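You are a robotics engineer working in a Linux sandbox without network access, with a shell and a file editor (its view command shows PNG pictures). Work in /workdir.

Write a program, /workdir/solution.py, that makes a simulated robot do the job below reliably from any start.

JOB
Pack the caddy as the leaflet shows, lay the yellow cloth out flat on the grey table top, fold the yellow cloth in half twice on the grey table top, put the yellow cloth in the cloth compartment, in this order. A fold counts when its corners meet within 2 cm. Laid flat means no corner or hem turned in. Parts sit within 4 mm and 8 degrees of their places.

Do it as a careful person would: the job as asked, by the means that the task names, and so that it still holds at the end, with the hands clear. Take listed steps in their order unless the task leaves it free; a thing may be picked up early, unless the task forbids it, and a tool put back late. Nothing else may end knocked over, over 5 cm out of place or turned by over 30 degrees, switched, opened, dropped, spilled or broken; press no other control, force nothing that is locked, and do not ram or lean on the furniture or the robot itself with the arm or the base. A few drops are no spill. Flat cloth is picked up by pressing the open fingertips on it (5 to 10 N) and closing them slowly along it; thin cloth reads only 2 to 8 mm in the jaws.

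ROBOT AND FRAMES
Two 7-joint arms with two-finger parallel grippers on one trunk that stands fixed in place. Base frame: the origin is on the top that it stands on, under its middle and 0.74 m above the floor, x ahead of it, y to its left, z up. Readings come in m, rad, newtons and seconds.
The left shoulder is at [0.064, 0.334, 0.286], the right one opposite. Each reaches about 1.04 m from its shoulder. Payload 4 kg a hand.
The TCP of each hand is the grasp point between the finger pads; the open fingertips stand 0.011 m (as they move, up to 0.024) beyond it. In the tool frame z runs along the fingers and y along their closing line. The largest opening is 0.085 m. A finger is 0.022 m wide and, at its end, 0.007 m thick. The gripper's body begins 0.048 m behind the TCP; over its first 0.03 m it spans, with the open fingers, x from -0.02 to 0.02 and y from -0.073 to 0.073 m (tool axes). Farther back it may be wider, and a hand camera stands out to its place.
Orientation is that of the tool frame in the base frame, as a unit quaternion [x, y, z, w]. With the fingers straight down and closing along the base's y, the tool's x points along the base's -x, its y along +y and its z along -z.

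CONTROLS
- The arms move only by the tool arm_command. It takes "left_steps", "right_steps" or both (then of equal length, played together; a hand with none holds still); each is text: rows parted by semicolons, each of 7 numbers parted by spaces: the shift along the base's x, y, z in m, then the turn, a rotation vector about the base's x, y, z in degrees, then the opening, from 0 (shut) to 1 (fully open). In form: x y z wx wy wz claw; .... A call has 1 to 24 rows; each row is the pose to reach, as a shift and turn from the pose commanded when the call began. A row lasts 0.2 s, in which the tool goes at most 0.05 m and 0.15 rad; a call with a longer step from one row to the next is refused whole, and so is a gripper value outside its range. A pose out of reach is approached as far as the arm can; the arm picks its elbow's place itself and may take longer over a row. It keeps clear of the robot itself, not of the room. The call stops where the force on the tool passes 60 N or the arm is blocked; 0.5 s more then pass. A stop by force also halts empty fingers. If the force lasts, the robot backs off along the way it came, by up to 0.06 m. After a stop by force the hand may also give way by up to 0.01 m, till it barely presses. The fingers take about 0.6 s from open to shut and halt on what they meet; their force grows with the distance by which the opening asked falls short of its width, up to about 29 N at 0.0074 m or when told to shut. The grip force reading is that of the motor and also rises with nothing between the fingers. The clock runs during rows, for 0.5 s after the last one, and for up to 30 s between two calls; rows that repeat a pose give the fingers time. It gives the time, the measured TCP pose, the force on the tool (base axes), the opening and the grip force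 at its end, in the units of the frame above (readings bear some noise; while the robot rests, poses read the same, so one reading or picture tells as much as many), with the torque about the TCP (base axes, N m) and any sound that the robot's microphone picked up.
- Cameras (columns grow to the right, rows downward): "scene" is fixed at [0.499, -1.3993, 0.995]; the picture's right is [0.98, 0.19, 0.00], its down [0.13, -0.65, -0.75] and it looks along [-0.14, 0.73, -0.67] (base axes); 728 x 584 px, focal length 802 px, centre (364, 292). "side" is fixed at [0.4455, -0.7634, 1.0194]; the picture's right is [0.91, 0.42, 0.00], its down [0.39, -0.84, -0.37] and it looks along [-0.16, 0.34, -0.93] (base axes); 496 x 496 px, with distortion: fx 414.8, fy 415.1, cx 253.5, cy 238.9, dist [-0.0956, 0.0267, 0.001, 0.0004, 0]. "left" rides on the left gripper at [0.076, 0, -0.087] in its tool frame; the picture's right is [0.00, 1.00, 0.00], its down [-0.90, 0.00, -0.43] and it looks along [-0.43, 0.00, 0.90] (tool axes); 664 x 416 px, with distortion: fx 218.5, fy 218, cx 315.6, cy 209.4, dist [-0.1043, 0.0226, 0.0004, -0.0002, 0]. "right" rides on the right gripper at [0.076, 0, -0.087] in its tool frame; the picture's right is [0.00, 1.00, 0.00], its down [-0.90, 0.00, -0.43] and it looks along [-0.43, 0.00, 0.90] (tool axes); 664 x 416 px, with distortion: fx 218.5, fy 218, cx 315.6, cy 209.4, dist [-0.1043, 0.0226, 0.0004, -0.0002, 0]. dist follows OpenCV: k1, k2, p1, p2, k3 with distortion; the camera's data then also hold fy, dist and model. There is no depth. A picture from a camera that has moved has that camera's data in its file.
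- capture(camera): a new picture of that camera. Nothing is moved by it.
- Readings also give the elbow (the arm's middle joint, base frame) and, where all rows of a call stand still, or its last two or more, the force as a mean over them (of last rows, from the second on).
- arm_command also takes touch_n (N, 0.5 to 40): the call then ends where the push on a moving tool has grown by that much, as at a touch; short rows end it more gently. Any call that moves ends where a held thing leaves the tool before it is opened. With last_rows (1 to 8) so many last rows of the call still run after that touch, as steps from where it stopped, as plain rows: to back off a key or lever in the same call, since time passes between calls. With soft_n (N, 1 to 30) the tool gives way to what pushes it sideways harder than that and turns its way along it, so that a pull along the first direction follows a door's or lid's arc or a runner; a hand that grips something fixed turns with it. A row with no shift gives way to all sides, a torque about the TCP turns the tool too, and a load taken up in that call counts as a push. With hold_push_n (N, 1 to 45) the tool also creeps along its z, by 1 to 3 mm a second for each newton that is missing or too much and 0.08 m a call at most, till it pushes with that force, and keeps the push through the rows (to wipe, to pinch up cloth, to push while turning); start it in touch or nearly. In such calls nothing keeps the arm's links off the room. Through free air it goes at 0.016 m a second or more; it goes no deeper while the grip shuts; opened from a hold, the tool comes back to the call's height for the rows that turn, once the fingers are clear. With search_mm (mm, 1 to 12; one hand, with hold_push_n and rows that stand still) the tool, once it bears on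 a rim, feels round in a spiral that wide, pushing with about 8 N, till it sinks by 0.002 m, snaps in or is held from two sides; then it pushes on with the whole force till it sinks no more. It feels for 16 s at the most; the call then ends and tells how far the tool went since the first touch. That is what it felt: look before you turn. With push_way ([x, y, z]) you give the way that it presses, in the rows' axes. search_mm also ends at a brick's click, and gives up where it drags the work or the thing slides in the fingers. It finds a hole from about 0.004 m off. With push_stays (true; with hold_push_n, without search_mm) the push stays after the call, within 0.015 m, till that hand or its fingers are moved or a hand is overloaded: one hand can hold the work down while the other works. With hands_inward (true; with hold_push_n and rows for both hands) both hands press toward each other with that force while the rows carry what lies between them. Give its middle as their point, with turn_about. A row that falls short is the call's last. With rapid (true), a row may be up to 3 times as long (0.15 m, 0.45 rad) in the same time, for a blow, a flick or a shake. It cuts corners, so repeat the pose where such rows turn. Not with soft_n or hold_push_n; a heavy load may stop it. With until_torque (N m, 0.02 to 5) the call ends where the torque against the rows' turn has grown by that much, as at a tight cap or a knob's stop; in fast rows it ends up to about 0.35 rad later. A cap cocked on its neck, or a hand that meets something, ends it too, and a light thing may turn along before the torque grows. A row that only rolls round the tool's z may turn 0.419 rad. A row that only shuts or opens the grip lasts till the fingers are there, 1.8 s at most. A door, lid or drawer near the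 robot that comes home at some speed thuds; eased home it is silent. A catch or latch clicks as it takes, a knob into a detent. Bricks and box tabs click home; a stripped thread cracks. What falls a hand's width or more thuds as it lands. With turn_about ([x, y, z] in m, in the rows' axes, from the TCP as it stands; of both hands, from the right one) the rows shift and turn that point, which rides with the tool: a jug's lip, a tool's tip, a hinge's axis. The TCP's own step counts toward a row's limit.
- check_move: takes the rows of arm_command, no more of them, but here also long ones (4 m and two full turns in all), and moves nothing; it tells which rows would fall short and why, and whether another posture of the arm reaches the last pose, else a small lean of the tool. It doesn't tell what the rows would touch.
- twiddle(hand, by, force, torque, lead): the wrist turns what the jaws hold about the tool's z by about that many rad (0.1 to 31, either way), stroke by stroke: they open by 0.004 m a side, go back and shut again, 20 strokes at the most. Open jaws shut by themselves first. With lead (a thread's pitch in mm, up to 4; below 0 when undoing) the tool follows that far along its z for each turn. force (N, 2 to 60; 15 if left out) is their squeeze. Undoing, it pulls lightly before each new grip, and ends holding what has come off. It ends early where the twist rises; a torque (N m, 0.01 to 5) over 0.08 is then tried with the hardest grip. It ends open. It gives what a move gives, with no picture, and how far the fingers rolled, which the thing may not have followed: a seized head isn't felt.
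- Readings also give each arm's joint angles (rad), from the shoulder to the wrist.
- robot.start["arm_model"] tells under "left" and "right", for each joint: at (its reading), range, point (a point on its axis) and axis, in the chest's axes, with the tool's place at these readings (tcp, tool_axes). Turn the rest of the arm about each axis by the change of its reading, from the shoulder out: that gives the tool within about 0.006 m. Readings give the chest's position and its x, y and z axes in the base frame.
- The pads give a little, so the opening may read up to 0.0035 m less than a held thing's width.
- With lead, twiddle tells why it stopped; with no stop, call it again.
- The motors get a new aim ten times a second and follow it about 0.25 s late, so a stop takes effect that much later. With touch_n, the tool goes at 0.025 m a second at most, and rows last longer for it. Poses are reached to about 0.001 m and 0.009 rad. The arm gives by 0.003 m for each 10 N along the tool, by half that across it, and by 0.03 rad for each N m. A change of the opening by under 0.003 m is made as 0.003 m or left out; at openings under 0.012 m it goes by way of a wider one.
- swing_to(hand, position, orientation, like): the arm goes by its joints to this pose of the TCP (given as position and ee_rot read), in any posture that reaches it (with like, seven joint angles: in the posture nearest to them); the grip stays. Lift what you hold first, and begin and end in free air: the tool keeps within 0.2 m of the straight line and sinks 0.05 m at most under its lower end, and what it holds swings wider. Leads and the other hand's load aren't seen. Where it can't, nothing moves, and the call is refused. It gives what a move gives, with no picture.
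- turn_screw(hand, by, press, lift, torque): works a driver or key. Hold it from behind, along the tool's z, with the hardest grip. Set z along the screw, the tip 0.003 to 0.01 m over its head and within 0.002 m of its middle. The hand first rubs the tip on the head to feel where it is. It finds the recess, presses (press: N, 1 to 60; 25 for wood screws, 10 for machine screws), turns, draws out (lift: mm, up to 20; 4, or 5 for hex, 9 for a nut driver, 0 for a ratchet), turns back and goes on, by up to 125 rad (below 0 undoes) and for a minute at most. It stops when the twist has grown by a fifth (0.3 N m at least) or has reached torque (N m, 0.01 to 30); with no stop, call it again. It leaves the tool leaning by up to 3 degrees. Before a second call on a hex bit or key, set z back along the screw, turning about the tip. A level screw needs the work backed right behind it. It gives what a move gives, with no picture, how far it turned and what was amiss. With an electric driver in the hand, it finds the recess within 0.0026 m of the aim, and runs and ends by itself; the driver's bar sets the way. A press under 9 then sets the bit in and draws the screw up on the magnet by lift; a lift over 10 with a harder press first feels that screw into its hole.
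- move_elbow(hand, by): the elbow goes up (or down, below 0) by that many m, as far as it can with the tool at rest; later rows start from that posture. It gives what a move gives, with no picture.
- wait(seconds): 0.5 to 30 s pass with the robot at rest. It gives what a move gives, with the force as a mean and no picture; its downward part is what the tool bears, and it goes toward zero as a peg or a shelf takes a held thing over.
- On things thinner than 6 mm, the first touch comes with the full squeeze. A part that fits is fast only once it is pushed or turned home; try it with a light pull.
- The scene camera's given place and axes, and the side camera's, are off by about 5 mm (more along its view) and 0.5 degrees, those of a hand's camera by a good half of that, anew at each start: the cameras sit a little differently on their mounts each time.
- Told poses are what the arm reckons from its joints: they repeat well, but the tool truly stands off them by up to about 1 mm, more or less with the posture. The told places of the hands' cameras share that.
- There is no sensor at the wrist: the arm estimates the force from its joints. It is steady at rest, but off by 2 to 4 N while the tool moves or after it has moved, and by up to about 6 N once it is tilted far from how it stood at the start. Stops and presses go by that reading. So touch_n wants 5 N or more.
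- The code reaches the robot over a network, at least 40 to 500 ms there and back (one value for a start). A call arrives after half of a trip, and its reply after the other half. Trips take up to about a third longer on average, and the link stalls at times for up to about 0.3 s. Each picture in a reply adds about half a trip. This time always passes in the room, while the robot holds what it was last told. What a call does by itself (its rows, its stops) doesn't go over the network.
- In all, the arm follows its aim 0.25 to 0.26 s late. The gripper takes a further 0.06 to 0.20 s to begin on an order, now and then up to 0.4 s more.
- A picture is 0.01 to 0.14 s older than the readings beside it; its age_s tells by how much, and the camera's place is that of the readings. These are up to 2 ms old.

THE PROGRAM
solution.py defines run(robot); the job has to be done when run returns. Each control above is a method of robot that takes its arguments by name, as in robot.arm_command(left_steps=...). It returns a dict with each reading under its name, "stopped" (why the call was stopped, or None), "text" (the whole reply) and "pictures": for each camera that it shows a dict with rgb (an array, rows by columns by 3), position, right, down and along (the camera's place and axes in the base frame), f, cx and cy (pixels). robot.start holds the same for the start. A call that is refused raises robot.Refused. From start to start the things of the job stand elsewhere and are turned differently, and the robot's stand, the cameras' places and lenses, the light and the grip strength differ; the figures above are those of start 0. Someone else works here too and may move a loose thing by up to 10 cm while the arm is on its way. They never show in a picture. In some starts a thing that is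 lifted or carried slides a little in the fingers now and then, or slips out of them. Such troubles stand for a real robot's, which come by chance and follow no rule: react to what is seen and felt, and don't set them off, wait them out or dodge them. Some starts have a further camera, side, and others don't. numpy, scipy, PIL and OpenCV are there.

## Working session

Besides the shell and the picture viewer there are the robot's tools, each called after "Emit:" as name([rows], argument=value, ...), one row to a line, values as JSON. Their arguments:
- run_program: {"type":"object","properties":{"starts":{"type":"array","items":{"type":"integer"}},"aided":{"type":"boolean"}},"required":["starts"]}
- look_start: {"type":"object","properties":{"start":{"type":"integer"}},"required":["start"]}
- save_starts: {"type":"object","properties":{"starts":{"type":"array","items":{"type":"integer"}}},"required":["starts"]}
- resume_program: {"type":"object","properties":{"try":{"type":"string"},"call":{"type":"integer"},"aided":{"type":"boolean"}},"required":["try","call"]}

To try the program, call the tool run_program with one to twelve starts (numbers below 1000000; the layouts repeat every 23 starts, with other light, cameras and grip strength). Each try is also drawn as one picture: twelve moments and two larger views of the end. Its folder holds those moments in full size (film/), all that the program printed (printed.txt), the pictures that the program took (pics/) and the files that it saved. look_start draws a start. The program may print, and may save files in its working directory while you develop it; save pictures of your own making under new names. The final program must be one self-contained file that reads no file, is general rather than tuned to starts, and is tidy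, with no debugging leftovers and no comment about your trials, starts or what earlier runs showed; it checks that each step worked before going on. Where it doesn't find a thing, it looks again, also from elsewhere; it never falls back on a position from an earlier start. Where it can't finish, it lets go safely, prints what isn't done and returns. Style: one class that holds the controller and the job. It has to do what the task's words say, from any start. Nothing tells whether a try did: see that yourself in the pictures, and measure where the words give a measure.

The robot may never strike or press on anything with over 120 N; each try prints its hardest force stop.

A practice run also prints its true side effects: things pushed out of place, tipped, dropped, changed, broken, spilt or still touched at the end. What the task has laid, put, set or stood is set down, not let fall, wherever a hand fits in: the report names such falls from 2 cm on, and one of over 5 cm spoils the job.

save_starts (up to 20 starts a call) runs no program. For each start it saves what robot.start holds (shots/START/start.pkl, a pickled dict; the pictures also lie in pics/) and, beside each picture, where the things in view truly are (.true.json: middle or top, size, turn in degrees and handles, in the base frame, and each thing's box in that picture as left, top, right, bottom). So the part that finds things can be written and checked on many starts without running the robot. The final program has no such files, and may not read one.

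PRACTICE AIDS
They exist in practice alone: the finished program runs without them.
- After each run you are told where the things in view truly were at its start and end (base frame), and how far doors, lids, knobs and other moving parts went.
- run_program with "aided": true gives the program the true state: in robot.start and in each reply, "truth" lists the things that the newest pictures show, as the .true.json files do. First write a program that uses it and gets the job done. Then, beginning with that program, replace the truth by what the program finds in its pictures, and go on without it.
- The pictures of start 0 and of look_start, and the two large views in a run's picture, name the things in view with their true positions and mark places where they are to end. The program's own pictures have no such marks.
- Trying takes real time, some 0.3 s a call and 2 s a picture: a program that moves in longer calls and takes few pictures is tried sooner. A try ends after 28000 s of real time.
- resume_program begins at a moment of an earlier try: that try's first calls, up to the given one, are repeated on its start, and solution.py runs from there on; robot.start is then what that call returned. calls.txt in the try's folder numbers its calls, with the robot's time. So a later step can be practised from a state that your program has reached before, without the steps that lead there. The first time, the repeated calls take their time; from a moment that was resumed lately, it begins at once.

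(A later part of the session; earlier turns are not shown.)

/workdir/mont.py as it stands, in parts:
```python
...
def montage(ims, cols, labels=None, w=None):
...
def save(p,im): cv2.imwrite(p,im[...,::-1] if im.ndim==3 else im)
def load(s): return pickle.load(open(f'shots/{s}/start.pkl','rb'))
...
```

View /workdir/v/a.png

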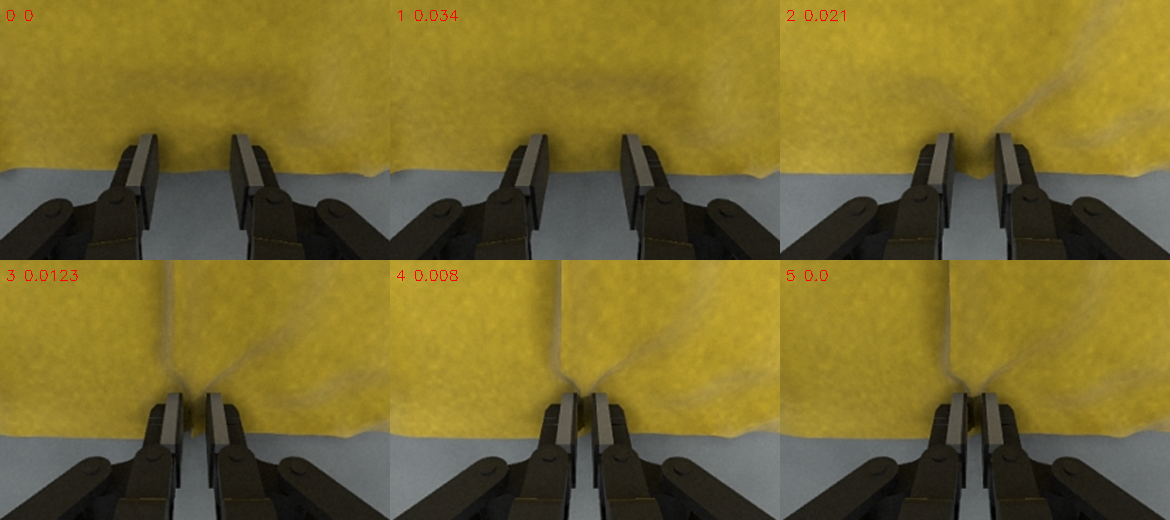

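```bash
cd /workdir && ls && ls src && wc -l src/*.py && cat src/a_head.py src/b_geom.py src/c_control.py
```

```text
__pycache__
aid.py
build.py
core.py
crop.py
dev.py
m1.py
mont.py
pics
runs
shots
show.py
solution.py
src
start0
t1.py
top.py
v
a_head.py
b_geom.py
c_control.py
d_sight.py
e_room.py
g_cloth.py
z_tail.py
   34 src/a_head.py
   47 src/b_geom.py
  200 src/c_control.py
   52 src/d_sight.py
   20 src/e_room.py
  152 src/g_cloth.py
    4 src/z_tail.py
  509 total
"""Pack the optics caddy, lay the cloth out flat, fold it twice and stow it.

A pose is the array [x, y, z, yaw, lean_x, lean_y, opening] of a hand's TCP. At yaw 0 the fingers
point down and close along y, and the hand's camera looks ahead along x. The lean is the angle by
which the wrist is tipped away from the vertical, as a vector on the table.
"""
import itertools

import cv2
import numpy as np
from scipy import ndimage, optimize
from scipy.spatial.transform import Rotation

HANDS = ("left", "right")
OPEN = 0.085
UPPER_ARM, FOREARM, HAND_LENGTH = 0.42, 0.314, 0.31
TIP = 0.024                     # shut fingertips stand this far beyond the TCP
FINGER_WIDTH = 0.022
ROW_SHIFT, ROW_TURN, ROWS_A_CALL = 0.047, 0.14, 24

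# The hand as balls in the tool frame: x, y, z, radius, growth of y with the opening.
HAND_BALLS = np.array(
    [(0, s * y, z, r, s * k) for s in (1, -1) for y, z, r, k in (
        (0.003, 0.008, 0.011, 0.5), (0.008, -0.015, 0.014, 0.5),
        (0.022, -0.04, 0.019, 0.33), (0.043, -0.068, 0.021, 0.1))]
    + [(0, 0, -0.09, 0.04, 0), (0, 0, -0.135, 0.046, 0), (0, 0, -0.19, 0.046, 0),
       (0, 0, -0.25, 0.048, 0), (0, 0, -0.31, 0.052, 0), (-0.035, 0, -0.1, 0.028, 0),
       (0.075, 0, -0.1, 0.028, 0), (0.055, 0.02, -0.16, 0.032, 0),
       (0.055, -0.02, -0.16, 0.032, 0)])

CADDY_SIZE = np.array([0.316, 0.204, 0.028])
PARTS = {}
LEAFLET_SIZE, LEAFLET_LEAN = np.array([0.42, 0.193, 0.265]), np.radians(26)
BENCH = np.array([0.22, 0.0])   # where both hands reach best


def unit(vector):
    return np.asarray(vector, float) / max(np.linalg.norm(vector), 1e-9)


def heading(angle):
    return np.array([np.cos(angle), np.sin(angle)])


def angle_of(vector):
    return np.arctan2(vector[1], vector[0])


def across(vector):
    return np.array([-vector[1], vector[0]])


def raised(pose, height):
    return pose + np.array([0, 0, height, 0, 0, 0, 0])


def attitude(poses):
    """The tool's rotation at one pose or many."""
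    yaw, lean_x, lean_y = np.moveaxis(np.asarray(poses)[..., 3:6], -1, 0)
    zero = np.zeros_like(yaw)
    lean = Rotation.from_rotvec(np.stack([-lean_y, lean_x, zero], -1))
    return lean * Rotation.from_quat(np.stack([-np.sin(yaw / 2), np.cos(yaw / 2), zero, zero], -1))


def tip_reach(opening):
    """How far the fingertips stand beyond the TCP; they swing on links as they open."""
    link = 0.0571
    return TIP - link * (1 - np.sqrt(1 - (opening / 2 / link - 0.094) ** 2))


def tip_pose(point, yaw, lean=(0, 0), opening=0.0):
    """The pose that puts the lowest edge of the fingertips at a point's height, over it."""
    pose = np.array([*point, yaw, *lean, opening], float)
    turn = attitude(pose).as_matrix()
    pose[:3] -= turn[:, 2] * tip_reach(opening)
    pose[2] += abs(turn[2, 0]) * FINGER_WIDTH / 2 + abs(turn[2, 1]) * opening / 2
    return pose


def tip_of(pose):
    return pose[:3] + attitude(pose).apply([0, 0, tip_reach(pose[6])])


class Job:
    """The robot's controller, its sight, and the steps of the job."""

    def __init__(self, robot):
        self.robot = robot
        self.state = robot.start
        chest = np.array(robot.start["chest position"])
        self.shoulder = {}
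        for hand in HANDS:
            points = robot.start["arm_model"][hand]["point"]
            self.shoulder[hand] = chest + [points[0][0], points[0][1], points[1][2]]
        self.opening = {hand: min(robot.start[hand + "_width"], OPEN) for hand in HANDS}
        self.mount = {hand: np.zeros(6) for hand in HANDS}
        self.room = None
        self.caddy = None
        self.standing = {}
        self.side = None
        self.bay = None

    # ---- Poses and clearance ----

    def bearing(self, hand, poses):
        """The direction from the shoulder to the wrist."""
        poses = np.asarray(poses)
        wrist = poses[..., :2] + HAND_LENGTH * poses[..., 4:6] - self.shoulder[hand][:2]
        return np.arctan2(wrist[..., 1], wrist[..., 0])

    def unwound(self, hand, poses):
        """The same poses with whole turns added, so that the first lies in the wrist's range."""
        poses = np.array(poses, float)
        first = poses.reshape(-1, 7)[0]
        poses[..., 3] -= 2 * np.pi * np.floor((first[3] - self.bearing(hand, first)) / (2 * np.pi))
        return poses

    def pose(self, hand):
        turn = Rotation.from_quat(self.state[hand + "_ee_rot"])
        back = -turn.apply([0, 0, 1])
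        lean = unit(back[:2]) * np.arctan2(np.hypot(back[0], back[1]), back[2])
        ahead = (Rotation.from_rotvec([lean[1], -lean[0], 0]) * turn).apply([-1, 0, 0])
        return self.unwound(
            hand, [*self.state[hand + "_position"], angle_of(ahead), *lean, self.opening[hand]])

    def body(self, hand, poses):
        """Balls that cover the hand and the arm, elbow up: centres for each pose, and radii."""
        local = np.repeat(HAND_BALLS[None, :, :3], len(poses), 0)
        local[..., 1] += poses[:, 6:7] * HAND_BALLS[:, 4]
        turn = attitude(poses).as_matrix()
        centres = poses[:, None, :3] + local @ turn.transpose(0, 2, 1)
        shoulder = self.shoulder[hand]
        wrist = poses[:, :3] - HAND_LENGTH * turn[:, :, 2]
        span = np.linalg.norm(wrist - shoulder, axis=1, keepdims=True)
        along = (wrist - shoulder) / span
        up = np.array([0, 0, 1]) - along * along[:, 2:]
        up /= np.linalg.norm(up, axis=1, keepdims=True)
        foot = np.minimum((span ** 2 + UPPER_ARM ** 2 - FOREARM ** 2) / (2 * span), UPPER_ARM)
        elbow = shoulder + along * foot + up * np.sqrt(UPPER_ARM ** 2 - foot ** 2)
        forearm = [wrist + (elbow - wrist) * share for share in (0.25, 0.5, 0.75, 1)]
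        return (np.concatenate([centres, np.stack(forearm, 1)], 1),
                np.r_[HAND_BALLS[:, 3], [0.05] * 4], span[:, 0])

    def distance(self, points, skip=()):
        """How far points are from the robot's columns and from what stands on the table."""
        flat, height = points[..., :2], points[..., 2]

        def upright(gap, top):
            return np.where((gap > 0) & (height > top), np.hypot(gap, height - top),
                            np.maximum(gap, height - top))

        columns = [((0, 0), 0.06, 0.11), ((-0.03, 0), 0.04, 0.6)]
        columns += [(shoulder[:2], 0.05, 0.34) for shoulder in self.shoulder.values()]
        columns += [(place, *PARTS[name][:2]) for name, place in self.standing.items()
                    if name not in skip]
        gaps = [upright(np.linalg.norm(flat - middle, axis=-1) - radius, top)
                for middle, radius, top in columns]
        if self.caddy is not None and "caddy" not in skip:
            beyond = np.abs(self.in_caddy(flat)) - CADDY_SIZE[:2] / 2
            gap = np.linalg.norm(np.maximum(beyond, 0), axis=-1) + np.minimum(beyond.max(-1), 0)
            gaps.append(upright(gap, CADDY_SIZE[2]))
        if self.room is not None:
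            gaps.append(self.room_distance(points))
        return np.min(gaps, 0)

    def slack(self, hand, poses, skip=()):
        """For each pose the least margin, in m, to obstacles, to the reach and to the wrist's stop."""
        poses = np.atleast_2d(poses)
        centres, radii, span = self.body(hand, poses)
        clear = (self.distance(centres, skip) - radii).min(1)
        floor = (centres[:, 8:, 2] - radii[8:]).min(1)
        twist = np.pi - np.abs(poses[:, 3] - self.bearing(hand, poses) - np.pi)
        return np.min([clear, floor, span - 0.25, 0.73 - span, (twist - 0.3) * 0.15], 0)

    def apart(self, left, right):
        """The gap between the two arms, pose by pose."""
        a, a_radii, _ = self.body("left", np.atleast_2d(left))
        b, b_radii, _ = self.body("right", np.atleast_2d(right))
        gaps = np.linalg.norm(a[:, :, None] - b[:, None], axis=-1) - a_radii[:, None] - b_radii
        return gaps.min((1, 2))

    def margin(self, paths, skip=()):
        """The least margin along the paths of one hand or both; a hand with none stands still."""
        both = {hand: paths[hand] if hand in paths else self.pose(hand) for hand in HANDS}
        return min(self.apart(both["left"], both["right"]).min(),
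                   *(self.slack(hand, path, skip).min() for hand, path in paths.items()))

    # ---- Motion ----

    def between(self, hand, start, goal, shares, swing):
        """Poses on the way to a goal: straight, or swinging round the shoulder."""
        poses = start + np.outer(shares, goal - start)
        if swing:
            a, b = start[:2] - self.shoulder[hand][:2], goal[:2] - self.shoulder[hand][:2]
            radius = np.interp(shares, (0, 1), (np.linalg.norm(a), np.linalg.norm(b)))
            angle = np.interp(shares, (0, 1), (angle_of(a), angle_of(b)))
            poses[:, :2] = self.shoulder[hand][:2] + (radius * heading(angle)).T
        return poses

    def rows(self, waypoints, step=ROW_SHIFT, swing=False):
        """Cut the waypoints of one hand or both into rows that begin at the present poses."""
        at = {hand: self.pose(hand) for hand in waypoints}
        paths = {hand: [] for hand in waypoints}
        for goals in zip(*(np.atleast_2d(points) for points in waypoints.values())):
            goals = dict(zip(waypoints, goals))
            count = 1
            for hand, goal in goals.items():
                moves = np.diff(self.between(hand, at[hand], goal, np.linspace(0, 1, 9), swing), axis=0)
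                count = max(count, 8 * np.linalg.norm(moves[:, :3], axis=1).max() / step,
                            8 * np.linalg.norm(moves[:, 3:6], axis=1).max() / ROW_TURN)
            shares = np.linspace(0, 1, int(np.ceil(count)) + 1)[1:]
            for hand, goal in goals.items():
                paths[hand].append(self.between(hand, at[hand], goal, shares, swing))
            at = goals
        return {hand: np.concatenate(legs) for hand, legs in paths.items()}

    def play(self, paths, **options):
        """Send rows to the arms. Tells whether they ran to their end."""
        count = max(len(path) for path in paths.values())
        for chunk in np.array_split(np.arange(count), -(-count // ROWS_A_CALL)):
            steps = {}
            for hand, path in paths.items():
                poses = np.asarray(path)[chunk]
                turns = attitude(poses) * Rotation.from_quat(self.state[hand + "_ee_rot"]).inv()
                table = np.c_[poses[:, :3] - self.state[hand + "_position"],
                              turns.as_rotvec(degrees=True), np.clip(poses[:, 6] / OPEN, 0, 1)]
                steps[hand + "_steps"] = "; ".join(
                    " ".join(f"{value:.5f}" for value in row) for row in table)
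                self.opening[hand] = poses[-1, 6]
            self.state = self.robot.arm_command(**steps, **options)
            if self.state["stopped"]:
                return False
        return True

    def move(self, waypoints, step=ROW_SHIFT, **options):
        return self.play(self.rows(waypoints, step), **options)

    def rise(self, hands, height):
        """Go straight up till the TCP is at least this high."""
        poses = {hand: self.pose(hand) for hand in hands}
        low = {hand: raised(pose, height - pose[2]) for hand, pose in poses.items()
               if pose[2] < height - 0.003}
        return not low or self.move(low)

    def home(self, hand):
        """A pose beside the robot that leaves the cloth and the other arm free."""
        away = -0.6 if hand == "left" else -0.15
        place = self.shoulder[hand][:2] + 0.29 * heading(away)
        return np.array([*place, 0.36, away + 2.3, 0, 0, self.opening[hand]])

    def travel(self, goals):
        """Take hands through free air to their goals, by the first route that is clear."""
        goals = {hand: self.unwound(hand, goal) for hand, goal in goals.items()}
        starts = {hand: self.pose(hand) for hand in HANDS}
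        ends = {**starts, **goals}
        needed = min(0.02, *(self.margin({hand: poses[hand] for hand in goals}) if len(goals) == 1
                             else self.margin(poses) for poses in (starts, ends))) - 0.003
        best = None
        for height, first in itertools.product((0, 0.2, 0.28, 0.36), (None, *HANDS)):
            if first and len(goals) == 1:
                continue
            waypoints = {}
            for hand in goals:
                start, end = (raised(pose, max(height - pose[2], 0))
                              for pose in (starts[hand], ends[hand]))
                middle = [] if first is None else [end if hand == first else start]
                waypoints[hand] = ([start, *middle, end, ends[hand]] if height
                                   else [*middle, end])
            paths = self.rows(waypoints, swing=True)
            margin = self.margin(paths)
            if best is None or margin > best[0] + 0.002:
                best = margin, paths
            if margin >= needed:
                break
        if best[0] < min(needed, 0) - 0.005:
            return False
        return self.play(best[1]) and all(
            np.linalg.norm(self.pose(hand)[:3] - goal[:3]) < 0.01 for hand, goal in goals.items())

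    def width(self, hand):
        return self.state[hand + "_width"]
```

```bash
cd /workdir && cat src/d_sight.py src/e_room.py src/g_cloth.py src/z_tail.py build.py aid.py top.py crop.py mont.py solution.py
```

```text
    # ---- Cameras ----

    def look(self, camera="right"):
        return self.view_of(self.robot.capture(camera=camera)["pictures"][camera], camera)

    def view_of(self, picture, camera):
        """A picture with its camera's data as arrays."""
        return {"rgb": np.asarray(picture["rgb"]), "camera": camera,
                "origin": np.array(picture["position"], float),
                "axes": Rotation.from_matrix(
                    np.array([picture[key] for key in ("right", "down", "along")]).T).as_matrix(),
                "focal": np.array([picture["f"], picture.get("fy", picture["f"])]),
                "centre": np.array([picture["cx"], picture["cy"]]),
                "lens": np.array(picture.get("dist", [0] * 5), float)}

    def eye(self, view):
        """Where a view was taken from, corrected for how the camera sits on its mount."""
        mount = self.mount.get(view["camera"], np.zeros(6))
        return (view["origin"] + view["axes"] @ mount[:3],
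                view["axes"] @ Rotation.from_rotvec(mount[3:]).as_matrix())

    def project(self, view, points):
        origin, axes = self.eye(view)
        local = (np.asarray(points, float) - origin) @ axes
        depth = np.maximum(local[..., 2], 1e-6)
        x, y = np.clip(local[..., 0] / depth, -3, 3), np.clip(local[..., 1] / depth, -3, 3)
        k1, k2, p1, p2, k3 = view["lens"]
        r2 = x * x + y * y
        gain = 1 + r2 * (k1 + r2 * (k2 + r2 * k3))
        bent = np.stack([x * gain + 2 * p1 * x * y + p2 * (r2 + 2 * x * x),
                         y * gain + p1 * (r2 + 2 * y * y) + 2 * p2 * x * y], -1)
        return bent * view["focal"] + view["centre"]

    def cast(self, view, pixels, height):
        """Where the rays through pixels meet a level plane."""
        origin, axes = self.eye(view)
        bent = (np.asarray(pixels, float).reshape(-1, 1, 2) - view["centre"]) / view["focal"]
        flat = cv2.undistortPointsIter(bent, np.eye(3), view["lens"], None, None,
                                       (cv2.TERM_CRITERIA_COUNT, 25, 0))[:, 0]
        rays = np.c_[flat, np.ones(len(flat))] @ axes.T
        return origin[:2] + rays[:, :2] * (height - origin[2]) / np.minimum(rays[:, 2:], -1e-3)

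    def sample(self, view, image, points):
        """An image's values where a grid of points falls in it; zero outside."""
        pixels = self.project(view, points).astype(np.float32)
        return cv2.remap(image, pixels[..., 0], pixels[..., 1], cv2.INTER_LINEAR)

    def viewpoint(self, hand, target, height, yaw):
        """The pose from which a hand's camera has a spot on the table in the clear part of its picture."""
        place = np.asarray(target) + heading(yaw) * (0.076 - 0.14 * (height + 0.087))
        return self.unwound(hand, [*place, height, yaw, 0, 0, OPEN])

    # ---- The room ----

    def room_distance(self, points):
        """How far points are from the leaning leaflet and from the wall behind it."""
        corner, edge, wall_normal, wall_offset = self.room
        offset, height = points[..., :2] - corner, points[..., 2]
        along, back = offset @ edge, offset @ across(edge)
        beyond = np.stack([
            np.maximum(-along, along - LEAFLET_SIZE[0]),
            np.maximum(height * np.sin(LEAFLET_LEAN) - back * np.cos(LEAFLET_LEAN),
                       back - LEAFLET_SIZE[1]),
            height - LEAFLET_SIZE[2]], -1)
        leaflet = np.linalg.norm(np.maximum(beyond, 0), axis=-1) + np.minimum(beyond.max(-1), 0)
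        return np.minimum(leaflet, wall_offset - points[..., :2] @ wall_normal)

    def in_caddy(self, points):
        """Points on the table in the caddy's own axes."""
        axis = heading(self.caddy[2])
        return (points - self.caddy[:2]) @ np.c_[axis, across(axis)]

    # ---- Handling cloth ----

    def pinch(self, poses, slides):
        """Press open fingertips on the cloth and shut them while the hands slide as given."""
        if not (self.rise(HANDS, 0.11)
                and self.travel({hand: raised(pose, 0.09) for hand, pose in poses.items()})
                and self.move({hand: raised(pose, 0.002) for hand, pose in poses.items()})):
            return False
        paths = {}
        for hand, pose in poses.items():
            openings = np.r_[pose[6], np.linspace(pose[6], 0.008, 7), 0]
            paths[hand] = np.tile(self.pose(hand), (len(openings), 1))
            paths[hand][:, :2] += np.outer(1 - openings / pose[6], slides[hand])
            paths[hand][:, 6] = openings
        self.play(paths, hold_push_n=7)
        if any(self.state[hand + "_grip_force"] < 9 for hand in poses):
            self.play({hand: [self.pose(hand)] * 2 for hand in poses})
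        return all(self.width(hand) > 0.001 for hand in poses)

    def let_go(self, hands, opening=0.03, slides=None):
        """Open and rise. With slides the fingertips press as they open, which smooths the pleats out."""
        shares = np.r_[0, 0, np.linspace(0, 1, 7)[1:]] if slides else np.array([0.5, 1, 1])
        paths = {}
        for hand in hands:
            paths[hand] = np.tile(self.pose(hand), (len(shares), 1))
            paths[hand][:, 6] = shares * opening
            if slides:
                paths[hand][:, :2] += np.outer(shares, slides[hand])
        self.play(paths, **({"hold_push_n": 5} if slides else {}))
        self.move({hand: raised(self.pose(hand), 0.09) for hand in hands})

    def track(self, hand, tips, yaws, opening, pitches):
        """Poses that take the fingertips along a line, pitched about the closing axis where needed."""
        pitches = np.asarray(pitches)
        poses = np.zeros((len(tips), len(pitches), 7))
        poses[..., 3] = yaws[:, None]
        poses[..., 4:6] = heading(yaws).T[:, None] * pitches[:, None]
        poses[0, :, 6] = opening
        turn = attitude(poses.reshape(-1, 7)).as_matrix().reshape(*poses.shape[:2], 3, 3)
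        poses[..., :3] = tips[:, None] - turn[..., 2] * tip_reach(poses[..., 6:])
        poses[..., 2] += np.abs(np.sin(pitches)) * FINGER_WIDTH / 2
        poses = self.unwound(hand, poses)
        slack = self.slack(hand, poses.reshape(-1, 7)).reshape(poses.shape[:2])
        cost = 20 * np.maximum(0.02 - slack, 0) + 0.05 * np.abs(pitches)
        change = 0.15 * np.abs(pitches[:, None] - pitches) + np.maximum(
            np.abs(pitches[:, None] - pitches) - 0.2, 0)
        total, came_from = cost[0], []
        for row in cost[1:]:
            came_from.append((total + change).argmin(1))
            total = (total + change).min(1) + row
        chosen = [total.argmin()]
        for links in came_from[::-1]:
            chosen.insert(0, links[chosen[0]])
        picked = np.arange(len(tips)), chosen
        return poses[picked], slack[picked].min(), total.min() / len(tips)

    def plan_hands(self, tips, yaws, opening, splay=0.0):
        """The best poses for hands whose fingertips are to follow lines; each may be turned half round."""
        pitches = np.linspace(-0.6, 0.6, 9)
        options = []
        for hand in tips:
            options.append([])
            for flip in (0, np.pi):
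                allowed = pitches
                if splay:
                    outward = tips[hand][0, :2] - np.mean([line[0, :2] for line in tips.values()], 0)
                    allowed = np.arange(splay, 0.61, 0.1) * np.sign(heading(yaws[hand][0] + flip) @ outward)
                options[-1].append(self.track(hand, tips[hand], yaws[hand] + flip, opening, allowed))
        plans = []
        for choice in itertools.product(*options):
            paths = {hand: option[0] for hand, option in zip(tips, choice)}
            margin = min(option[1] for option in choice)
            if len(paths) == 2:
                margin = min(margin, self.apart(paths["left"], paths["right"]).min())
            plans.append((min(margin, 0.02) - 0.02 * sum(option[2] for option in choice), margin, paths))
        return max(plans, key=lambda plan: plan[0])

    def lay_lines(self, points, closing, slides, centre, depth, place, turned, forward, floor=0.0):
        """Fingertip lines and yaws that lift cloth by points and draw it down on the table.

        The points' middle ends at the place, moving in the direction forward, after they have
        been turned about it. The cloth hangs by the depth below them.
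        """
        held = {hand: points[hand] + slides[hand] for hand in points}
        middle = np.mean(list(held.values()), 0)
        top = depth + 0.04 + floor
        start = place - forward * (depth + 0.01)
        shares = np.linspace(0, 1, 2 + int(abs(turned) / 0.2))[1:]
        keys = [(middle, 0, 0.05), ((middle + centre) / 2, 0, top * 0.55), (centre, 0, top)]
        keys += [(centre + (start - centre) * share, turned * share, top) for share in shares]
        keys += [(start + forward * ahead, turned, floor + height) for ahead, height in (
            (0.015, depth - 0.01), (0.4 * depth + 0.015, 0.6 * depth),
            (depth - 0.025, 0.03), (depth + 0.01, 0.003))]
        tips, yaws = {}, {}
        for hand, point in held.items():
            arm = point - middle
            tips[hand] = np.array([[*points[hand], 0]] + [
                [*(spot + 0.99 * (arm * np.cos(turn) + across(arm) * np.sin(turn))), height]
                for spot, turn, height in keys])
            yaws[hand] = angle_of(across(closing[hand])) + np.array([0] + [key[1] for key in keys])
        return tips, yaws

    def lift_and_lay(self, paths, slides):
        """Pinch at the first poses and follow the rest. Tells whether the cloth stayed in the fingers."""
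        if not self.pinch({hand: path[0] for hand, path in paths.items()}, slides):
            return False
        waypoints = {hand: path[1:] for hand, path in paths.items()}
        return (self.move({hand: path[:-4] for hand, path in waypoints.items()}, 0.03)
                and self.move({hand: path[-4:] for hand, path in waypoints.items()}, 0.022)
                and all(self.width(hand) > 0.0005 for hand in paths))

    def plan_lay(self, grips, centre, depth, shape, opening, crosswise=True, splay=0.0, sequel=None):
        """Choose hands and a free place on the table for lifting the cloth by grips and laying it down.

        A grip is a point, the fingers' closing direction and the hand's slide as they shut. The
        cloth comes to lie behind the grips, on the side where its centre is now. The shape lists
        points of the laid cloth, sideways and back from the grips, with the room each needs.
        """
        points = np.array([grip[0] for grip in grips])
        middle = points.mean(0)
        forward = unit(middle - centre)
        if len(grips) == 2:
            forward = across(unit(points[1] - points[0]))
            forward *= np.sign(forward @ (middle - centre))
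        shifts = np.array(list(itertools.product(np.arange(-0.08, 0.1, 0.02), np.arange(-0.12, 0.15, 0.03))))
        candidates = []
        for angle in np.radians(np.arange(0, 360, 15)):
            ahead = heading(angle)
            turned = (angle - angle_of(forward) + np.pi) % (2 * np.pi) - np.pi
            places = BENCH + shifts + ahead * depth / 2
            outline = places[:, None] + shape[:, :1] * across(ahead) - shape[:, 1:2] * ahead
            room = np.min([self.distance(np.dstack([outline, np.full(outline.shape[:2], height)])) - need
                           for height, need in ((0.0, 0.01), (0.09, shape[:, 2]))], (0, 2))
            worth = (np.minimum(room, 0.015) - 0.06 * np.linalg.norm(shifts, axis=1) - 0.002 * abs(turned)
                     - 0.012 * ahead[1 if crosswise else 0] ** 2)
            candidates += [(worth[k], places[k], ahead, turned) for k in np.argsort(-worth)[:8]]
        best = None
        for worth, place, ahead, turned in sorted(candidates, key=lambda item: -item[0]):
            if best and worth + 0.02 < best[0] + 0.003:
                break
            worth += sequel(place, ahead) if sequel else 0
            for hands in itertools.permutations(HANDS, len(grips)):
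                held, closing, slides = ({hand: grip[k] for hand, grip in zip(hands, grips)} for k in range(3))
                tips, yaws = self.lay_lines(held, closing, slides, centre, depth, place, turned, ahead)
                if len(hands) == 2 and min(tips["left"][:, 1] - tips["right"][:, 1]) < -0.06:
                    continue
                score, margin, paths = self.plan_hands(tips, yaws, opening, splay)
                if best is None or worth + score > best[0]:
                    best = worth + score, {"paths": paths, "slides": slides, "margin": margin,
                                           "place": place, "forward": ahead, "turned": turned}
        return best[1] if best and best[1]["margin"] > -0.003 else None


def run(robot):
    Job(robot).run()
import glob,sys
src=''.join(open(f).read() for f in sorted(glob.glob('/workdir/src/*.py')))
open('/workdir/core.py','w').write(src)
if len(sys.argv)>1: open('/workdir/solution.py','w').write(src)
"""dev subclass: logging, truth"""
import sys, time, pickle, traceback
from core import *
import core
np.set_printoptions(precision=3,suppress=True,linewidth=200)
class Tap:
    def __init__(s,robot,job): s._r=robot; s._j=job; s.start=robot.start; s.Refused=robot.Refused; s.n=0
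    def __getattr__(s,k):
        f=getattr(s._r,k)
        def g(**kw):
            t=time.time(); r=f(**kw); s.n+=1; j=s._j
            if 'truth' in r and k=='capture': j.truth.update({a['name']:a for a in r['truth']})
            if k=='capture':
                c=kw['camera']; j.shots.append(dict(cam=c,tag=j.tag,pic=r['pictures'][c],truth=r.get('truth'),n=s.n,mount=j.mount.get(c,np.zeros(6)).copy(),read={a:b for a,b in j.state.items() if a not in('pictures','truth','arm_model','text')},marks=[]))
                cl={a['name']:a for a in r.get('truth') or []}.get('yellow cloth')
                j.log(f'[{s.n}] cap {len(j.shots)-1} {c} {j.tag}',cl and (cl['own_corners'],cl['lies_open']) or '')
            elif 'left_position' in r:
                for h in HANDS:
                    if h+'_steps' in kw or kw.get('hand')==h:
                        j.log(f"[{s.n}] t={r['time']:.0f} rt={time.time()-t:.0f} {h[0]} n={kw.get(h+'_steps','').count(';')+1} p={r[h+'_position']} F={r[h+'_wrist_force']} w={r[h+'_width']} g={r[h+'_grip_force']} q={np.round(r[h+'_joint angles'],1).tolist()} {str(r['stopped'] or '')[:100]}")
            return r
        return g
class Dev(Job):
    def __init__(s,robot):
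        s.LOG=open('log.txt','w'); s.shots=[]; s.tag=''; s.truth={a['name']:a for a in robot.start.get('truth') or []}
        st=dict(robot.start)
        if 'arm_model' not in st:
            S=pickle.load(open('/workdir/shots/1/start.pkl','rb')); st['arm_model']=S['arm_model']; st['chest position']=S['chest position']
        t=Tap(robot,s); t.start=st
        Job.__init__(s,t)
        for h in HANDS:
            if st[h+'_grip_force']>8: s.opening[h]=0.0
    def log(s,*a): print(*a,file=s.LOG,flush=True)
    def note(s,*a): s.log('##',*a)
    def cap(s,c,tag): s.tag=tag; v=s.look(c); s.tag=''; return v
    def own(s): return np.array(s.truth['yellow cloth']['own_corners'])[:,:2]
    def dump(s): pickle.dump(s.shots,open('shots.pkl','wb'))
def main(robot,job,cls=Dev):
    d=cls(robot)
    try: job(d)
    except Exception: traceback.print_exc()
    d.dump()
def true_room(d,T):
    l=T['leaflet']; ex=heading(np.radians(l['yaw'])); c=np.array(l['centre'][:2])-ex*.21-across(ex)*.0965
    d.room=(c,ex,heading(np.pi/4),0.445)
    cd=T['optics caddy']; d.caddy=np.array([*cd['centre'][:2],np.radians(cd['yaw'])])
def layout(k):
    import json
    T={}
    for c in('scene','left','right','side'):
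        for t in json.load(open(f'/workdir/shots/{k%23}/pics/000_{c}.true.json'))['things']: T[t['name']]=t
    return T
def my_start():
    import os,re
    return int(re.search(r'start(\d+)',os.getcwd()).group(1))
import sys,os,glob,re
from mont import *
RES=0.001
def topview(p,x0=-0.02,x1=0.46,y0=-0.3,y1=0.3):
    X,Y=np.meshgrid(np.arange(x1,x0,-RES),np.arange(y1,y0,-RES),indexing='ij')
    m=project(p,np.dstack([X,Y,np.full_like(X,0.001)])).astype(np.float32)
    return cv2.remap(p['rgb'],m[...,0],m[...,1],cv2.INTER_LINEAR)
def topx(xy): return (int(round((0.3-xy[1])/RES)),int(round((0.46-xy[0])/RES)))
def sheet(runs,sel,cols,cell):
    ims=[];lab=[]
    for run in runs:
        if not os.path.exists(f'runs/{run}/shots.pkl'): continue
        S=pickle.load(open(f'runs/{run}/shots.pkl','rb')); k0=len(ims)
        for i,s in enumerate(S):
            if not sel(i,s): continue
            name=f"{run[:3]}/{run[9:]}:{i} {s['tag']}"
            if s['tag'].startswith('T'):
                im=topview(s['pic']); t={a['name']:a for a in s['truth'] or []}.get('yellow cloth')
                for m in s.get('marks',[]): cv2.drawMarker(im,topx(m),(255,0,255),cv2.MARKER_CROSS,14,2)
                if t:
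                    for k,c in enumerate(t['own_corners']): cv2.circle(im,topx(c),4,(255,0,0),2); cv2.putText(im,str(k),topx(c),0,0.8,(0,0,255),2)
                    name+=f" {t['lies_open']}"
            else: im=s['pic']['rgb']
            k=min(cell/im.shape[1],cell*.8/im.shape[0]); ims.append(cv2.resize(im,None,fx=k,fy=k,interpolation=cv2.INTER_AREA)); lab.append(name)
        if len(runs)>1:
            while len(ims)%cols: ims.append(np.zeros((1,1,3),np.uint8)); lab.append('')
    save('v/a.png',montage(ims,cols,lab))
if __name__=='__main__':
    runs=sorted(os.path.basename(r) for p in sys.argv[1].split(',') for r in glob.glob(f'runs/{p}*'))
    pat=sys.argv[3] if len(sys.argv)>3 else ''; cols=int(sys.argv[2])
    sheet(runs,lambda i,s:re.search(pat,s['tag']),cols,int(sys.argv[4]) if len(sys.argv)>4 else min(450,1800//cols))
import sys,re,glob
from mont import *
ims=[];lab=[]
for run in sorted(glob.glob(f'runs/{sys.argv[1]}*')):
    S=pickle.load(open(f'{run}/shots.pkl','rb'))
    for i,s in enumerate(S):
        if s['cam'] in('left','right') and not s['tag'].startswith('T'):
            ims.append(cv2.resize(s['pic']['rgb'][130:330,166:466],None,fx=1.3,fy=1.3,interpolation=cv2.INTER_CUBIC)); lab.append(f"{i} {s['tag']}")
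save('v/a.png',montage(ims,int(sys.argv[2]),lab))
import sys, numpy as np, cv2, pickle
def montage(ims, cols, labels=None, w=None):
    H=max(i.shape[0] for i in ims); W=max(i.shape[1] for i in ims)
    rows=(len(ims)+cols-1)//cols
    out=np.zeros((rows*H,cols*W,3),np.uint8)
    for k,i in enumerate(ims):
        if i.ndim==2: i=np.dstack([i]*3)
        r,c=divmod(k,cols); out[r*H:r*H+i.shape[0],c*W:c*W+i.shape[1]]=i
        if labels is not None: cv2.putText(out,str(labels[k]),(c*W+5,r*H+20),0,0.5,(255,0,0),1)
    if w: out=cv2.resize(out,(w,int(out.shape[0]*w/out.shape[1])),interpolation=cv2.INTER_AREA)
    return out
def save(p,im): cv2.imwrite(p,im[...,::-1] if im.ndim==3 else im)
def load(s): return pickle.load(open(f'shots/{s}/start.pkl','rb'))
import json
def truth(s):
    T={}
    for c in ('scene','left','right','side'):
        try:
            for t in json.load(open(f'shots/{s}/pics/000_{c}.true.json'))['things']: T[t['name']]=t
        except FileNotFoundError: pass
    return T
def project(p,P):
    P=np.asarray(P,float); d=P-np.asarray(p['position'])
    z=d@np.asarray(p['along']); x=d@np.asarray(p['right'])/z; y=d@np.asarray(p['down'])/z
    if 'dist' in p:
        k1,k2,p1,p2,k3=p['dist']; r2=x*x+y*y; k=1+k1*r2+k2*r2*r2+k3*r2**3
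        x,y=x*k+2*p1*x*y+p2*(r2+2*x*x), y*k+p1*(r2+2*y*y)+2*p2*x*y
    u=p['f']*x+p['cx']; v=p.get('fy',p['f'])*y+p['cy']
    u=np.where(z>0,u,-1e4)
    return np.stack([u,v],-1)
def rect(p,o,ex,ey,W,H,res):
    i,j=np.meshgrid(np.arange(W),np.arange(H))
    P=np.asarray(o)+i[...,None]*res*np.asarray(ex)+j[...,None]*res*np.asarray(ey)
    m=project(p,P).astype(np.float32)
    return cv2.remap(p['rgb'],m[...,0],m[...,1],cv2.INTER_CUBIC)
import sys; sys.path.insert(0,'/workdir')
from aid import *
def job(d):
    true_room(d,layout(1))
    d.cap('left','0'); C=d.own()
    def rep(name,c='left'):
        d.cap(c,name); print(name,np.round((d.own()-C)*1000).tolist(),[d.width(h) for h in HANDS],[d.state[h+'_wrist_force'][2] for h in HANDS])
    def close(ws,**kw):
        paths={}
        for h in HANDS:
            paths[h]=np.tile(d.pose(h),(len(ws),1)); paths[h][:,6]=ws
        d.play(paths,**kw); rep(str(ws[-1]))
    close([0.034,0.034],hold_push_n=7)
    close([0.0297,0.0253,0.021],hold_push_n=7)
    close([0.0167,0.0123],hold_push_n=7)
    close([0.008],hold_push_n=7)
    close([0.0],hold_push_n=7)
def run(robot): main(robot,job)
```

View /workdir/start0/pics/000_scene.png

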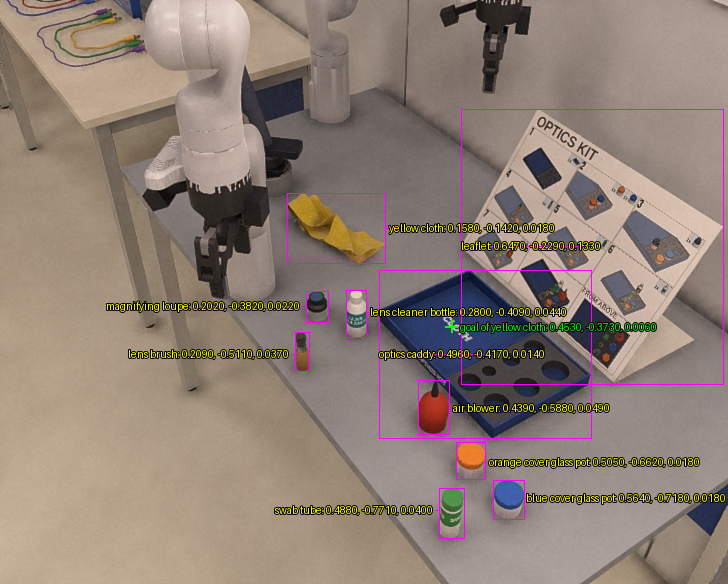

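```bash
cd /workdir && cat shots/0/pics/000_scene.true.json | python3 -c "
import json,sys
d=json.load(sys.stdin)
for k,v in d.items():
    if k!='things': print(k,v)
for t in d['things']: print(t)
"; python3 -c "
import pickle
S=pickle.load(open('runs/003_start0/shots.pkl','rb'))
for i,s in enumerate(S): print(i,s['cam'],s['tag'],s['pic']['position'],s['pic']['along'])
"
```

```text
time_s 0.0
{'name': 'optics caddy', 'centre': [0.496, -0.417, 0.014], 'size': [0.316, 0.204, 0.028], 'yaw': -46.0, 'tilt': 0, 'foot_top_z': [0.0, 0.028], 'box': [379, 270, 591, 438]}
{'name': 'air blower', 'centre': [0.439, -0.588, 0.049], 'size': [0.048, 0.048, 0.098], 'yaw': -85.0, 'tilt': 0, 'foot_top_z': [0.0, 0.098], 'box': [418, 380, 449, 434]}
{'name': 'lens cleaner bottle', 'centre': [0.28, -0.409, 0.044], 'size': [0.034, 0.034, 0.088], 'yaw': 97.0, 'tilt': 0, 'foot_top_z': [0.0, 0.088], 'box': [346, 290, 366, 337]}
{'name': 'swab tube', 'centre': [0.488, -0.771, 0.04], 'size': [0.029, 0.029, 0.08], 'yaw': 165.0, 'tilt': 0, 'foot_top_z': [0.0, 0.08], 'box': [439, 488, 464, 538]}
{'name': 'lens brush', 'centre': [0.209, -0.511, 0.037], 'size': [0.022, 0.022, 0.074], 'yaw': -151.0, 'tilt': 0, 'foot_top_z': [0.0, 0.074], 'box': [295, 332, 309, 371]}
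{'name': 'magnifying loupe', 'centre': [0.202, -0.382, 0.022], 'size': [0.037, 0.037, 0.044], 'yaw': -99.0, 'tilt': 0, 'foot_top_z': [0.0, 0.044], 'box': [306, 291, 328, 322]}
{'name': 'blue cover glass pot', 'centre': [0.564, -0.718, 0.018], 'size': [0.041, 0.041, 0.036], 'yaw': -150.0, 'tilt': 0, 'foot_top_z': [0.0, 0.036], 'box': [493, 480, 524, 519]}
{'name': 'orange cover glass pot', 'centre': [0.505, -0.662, 0.018], 'size': [0.041, 0.041, 0.036], 'yaw': 15.0, 'tilt': 0, 'foot_top_z': [0.0, 0.036], 'box': [456, 442, 485, 479]}
{'name': 'yellow cloth', 'centre': [0.158, -0.142, 0.018], 'corners': [[0.073, -0.114, 0.036], [0.247, -0.227, 0.001], [0.286, -0.155, 0.001], [0.109, -0.077, 0.014]], 'top_z': 0.066, 'own_corners': [[0.085, -0.124, 0.001], [0.147, -0.155, 0.001], [0.286, -0.155, 0.001], [0.166, -0.186, 0.015]], 'lies_open': 0.2, 'box': [287, 193, 385, 263]}
{'name': 'grey table top', 'top': [0.354, -0.212, 0.0], 'size': [1.284, 0.684], 'yaw': -45.0}
{'name': 'cloth compartment', 'top': [0.453, -0.373, 0.006], 'size': [0.184, 0.196], 'yaw': -46.0}
{'name': 'leaflet', 'centre': [0.647, -0.229, 0.133], 'size': [0.42, 0.193, 0.265], 'yaw': -47.0, 'tilt': 0, 'foot_top_z': [0.0, 0.265], 'box': [461, 109, 723, 384]}
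0 right  [ 0.2738 -0.551   0.3867] [ 4.305e-01 -5.000e-04 -9.025e-01]
1 right 45 0.25 [ 0.4765 -0.5451  0.3364] [ 0.3032  0.3057 -0.9025]
2 right 45 0.14 [ 0.4764 -0.5449  0.2266] [ 0.3061  0.3044 -0.9021]
3 right -45 0.25 [ 0.4761 -0.4368  0.3363] [ 0.3033 -0.3031 -0.9034]
4 right -45 0.14 [ 0.4773 -0.4364  0.227 ] [ 0.3033 -0.3029 -0.9035]
5 right -135 0.25 [ 0.4979 -0.4212  0.2497] [ 0.1855 -0.3918 -0.9011]
6 right -135 0.14 [ 0.4977 -0.4212  0.25  ] [ 0.1861 -0.3907 -0.9015]
7 scene  [ 0.499  -1.3993  0.995 ] [-0.1447  0.7314 -0.6664]
8 side  [ 0.4455 -0.7634  1.0194] [-0.1562  0.3373 -0.9284]
9 left  [0.2232 0.0503 0.3865] [ 0.4326 -0.0023 -0.9016]
10 left  [ 0.1958 -0.0453  0.3364] [ 0.3042 -0.3083 -0.9013]
11 scene  [ 0.499  -1.3993  0.995 ] [-0.1447  0.7314 -0.6664]
```

```bash
cd /workdir && python3 -c "
from mont import *
S=pickle.load(open('runs/003_start0/shots.pkl','rb'))
save('v/a.png',montage([S[i]['pic']['rgb'] for i in (0,1,2,3,4,5)],2))
"
```

```text
(no output)
```

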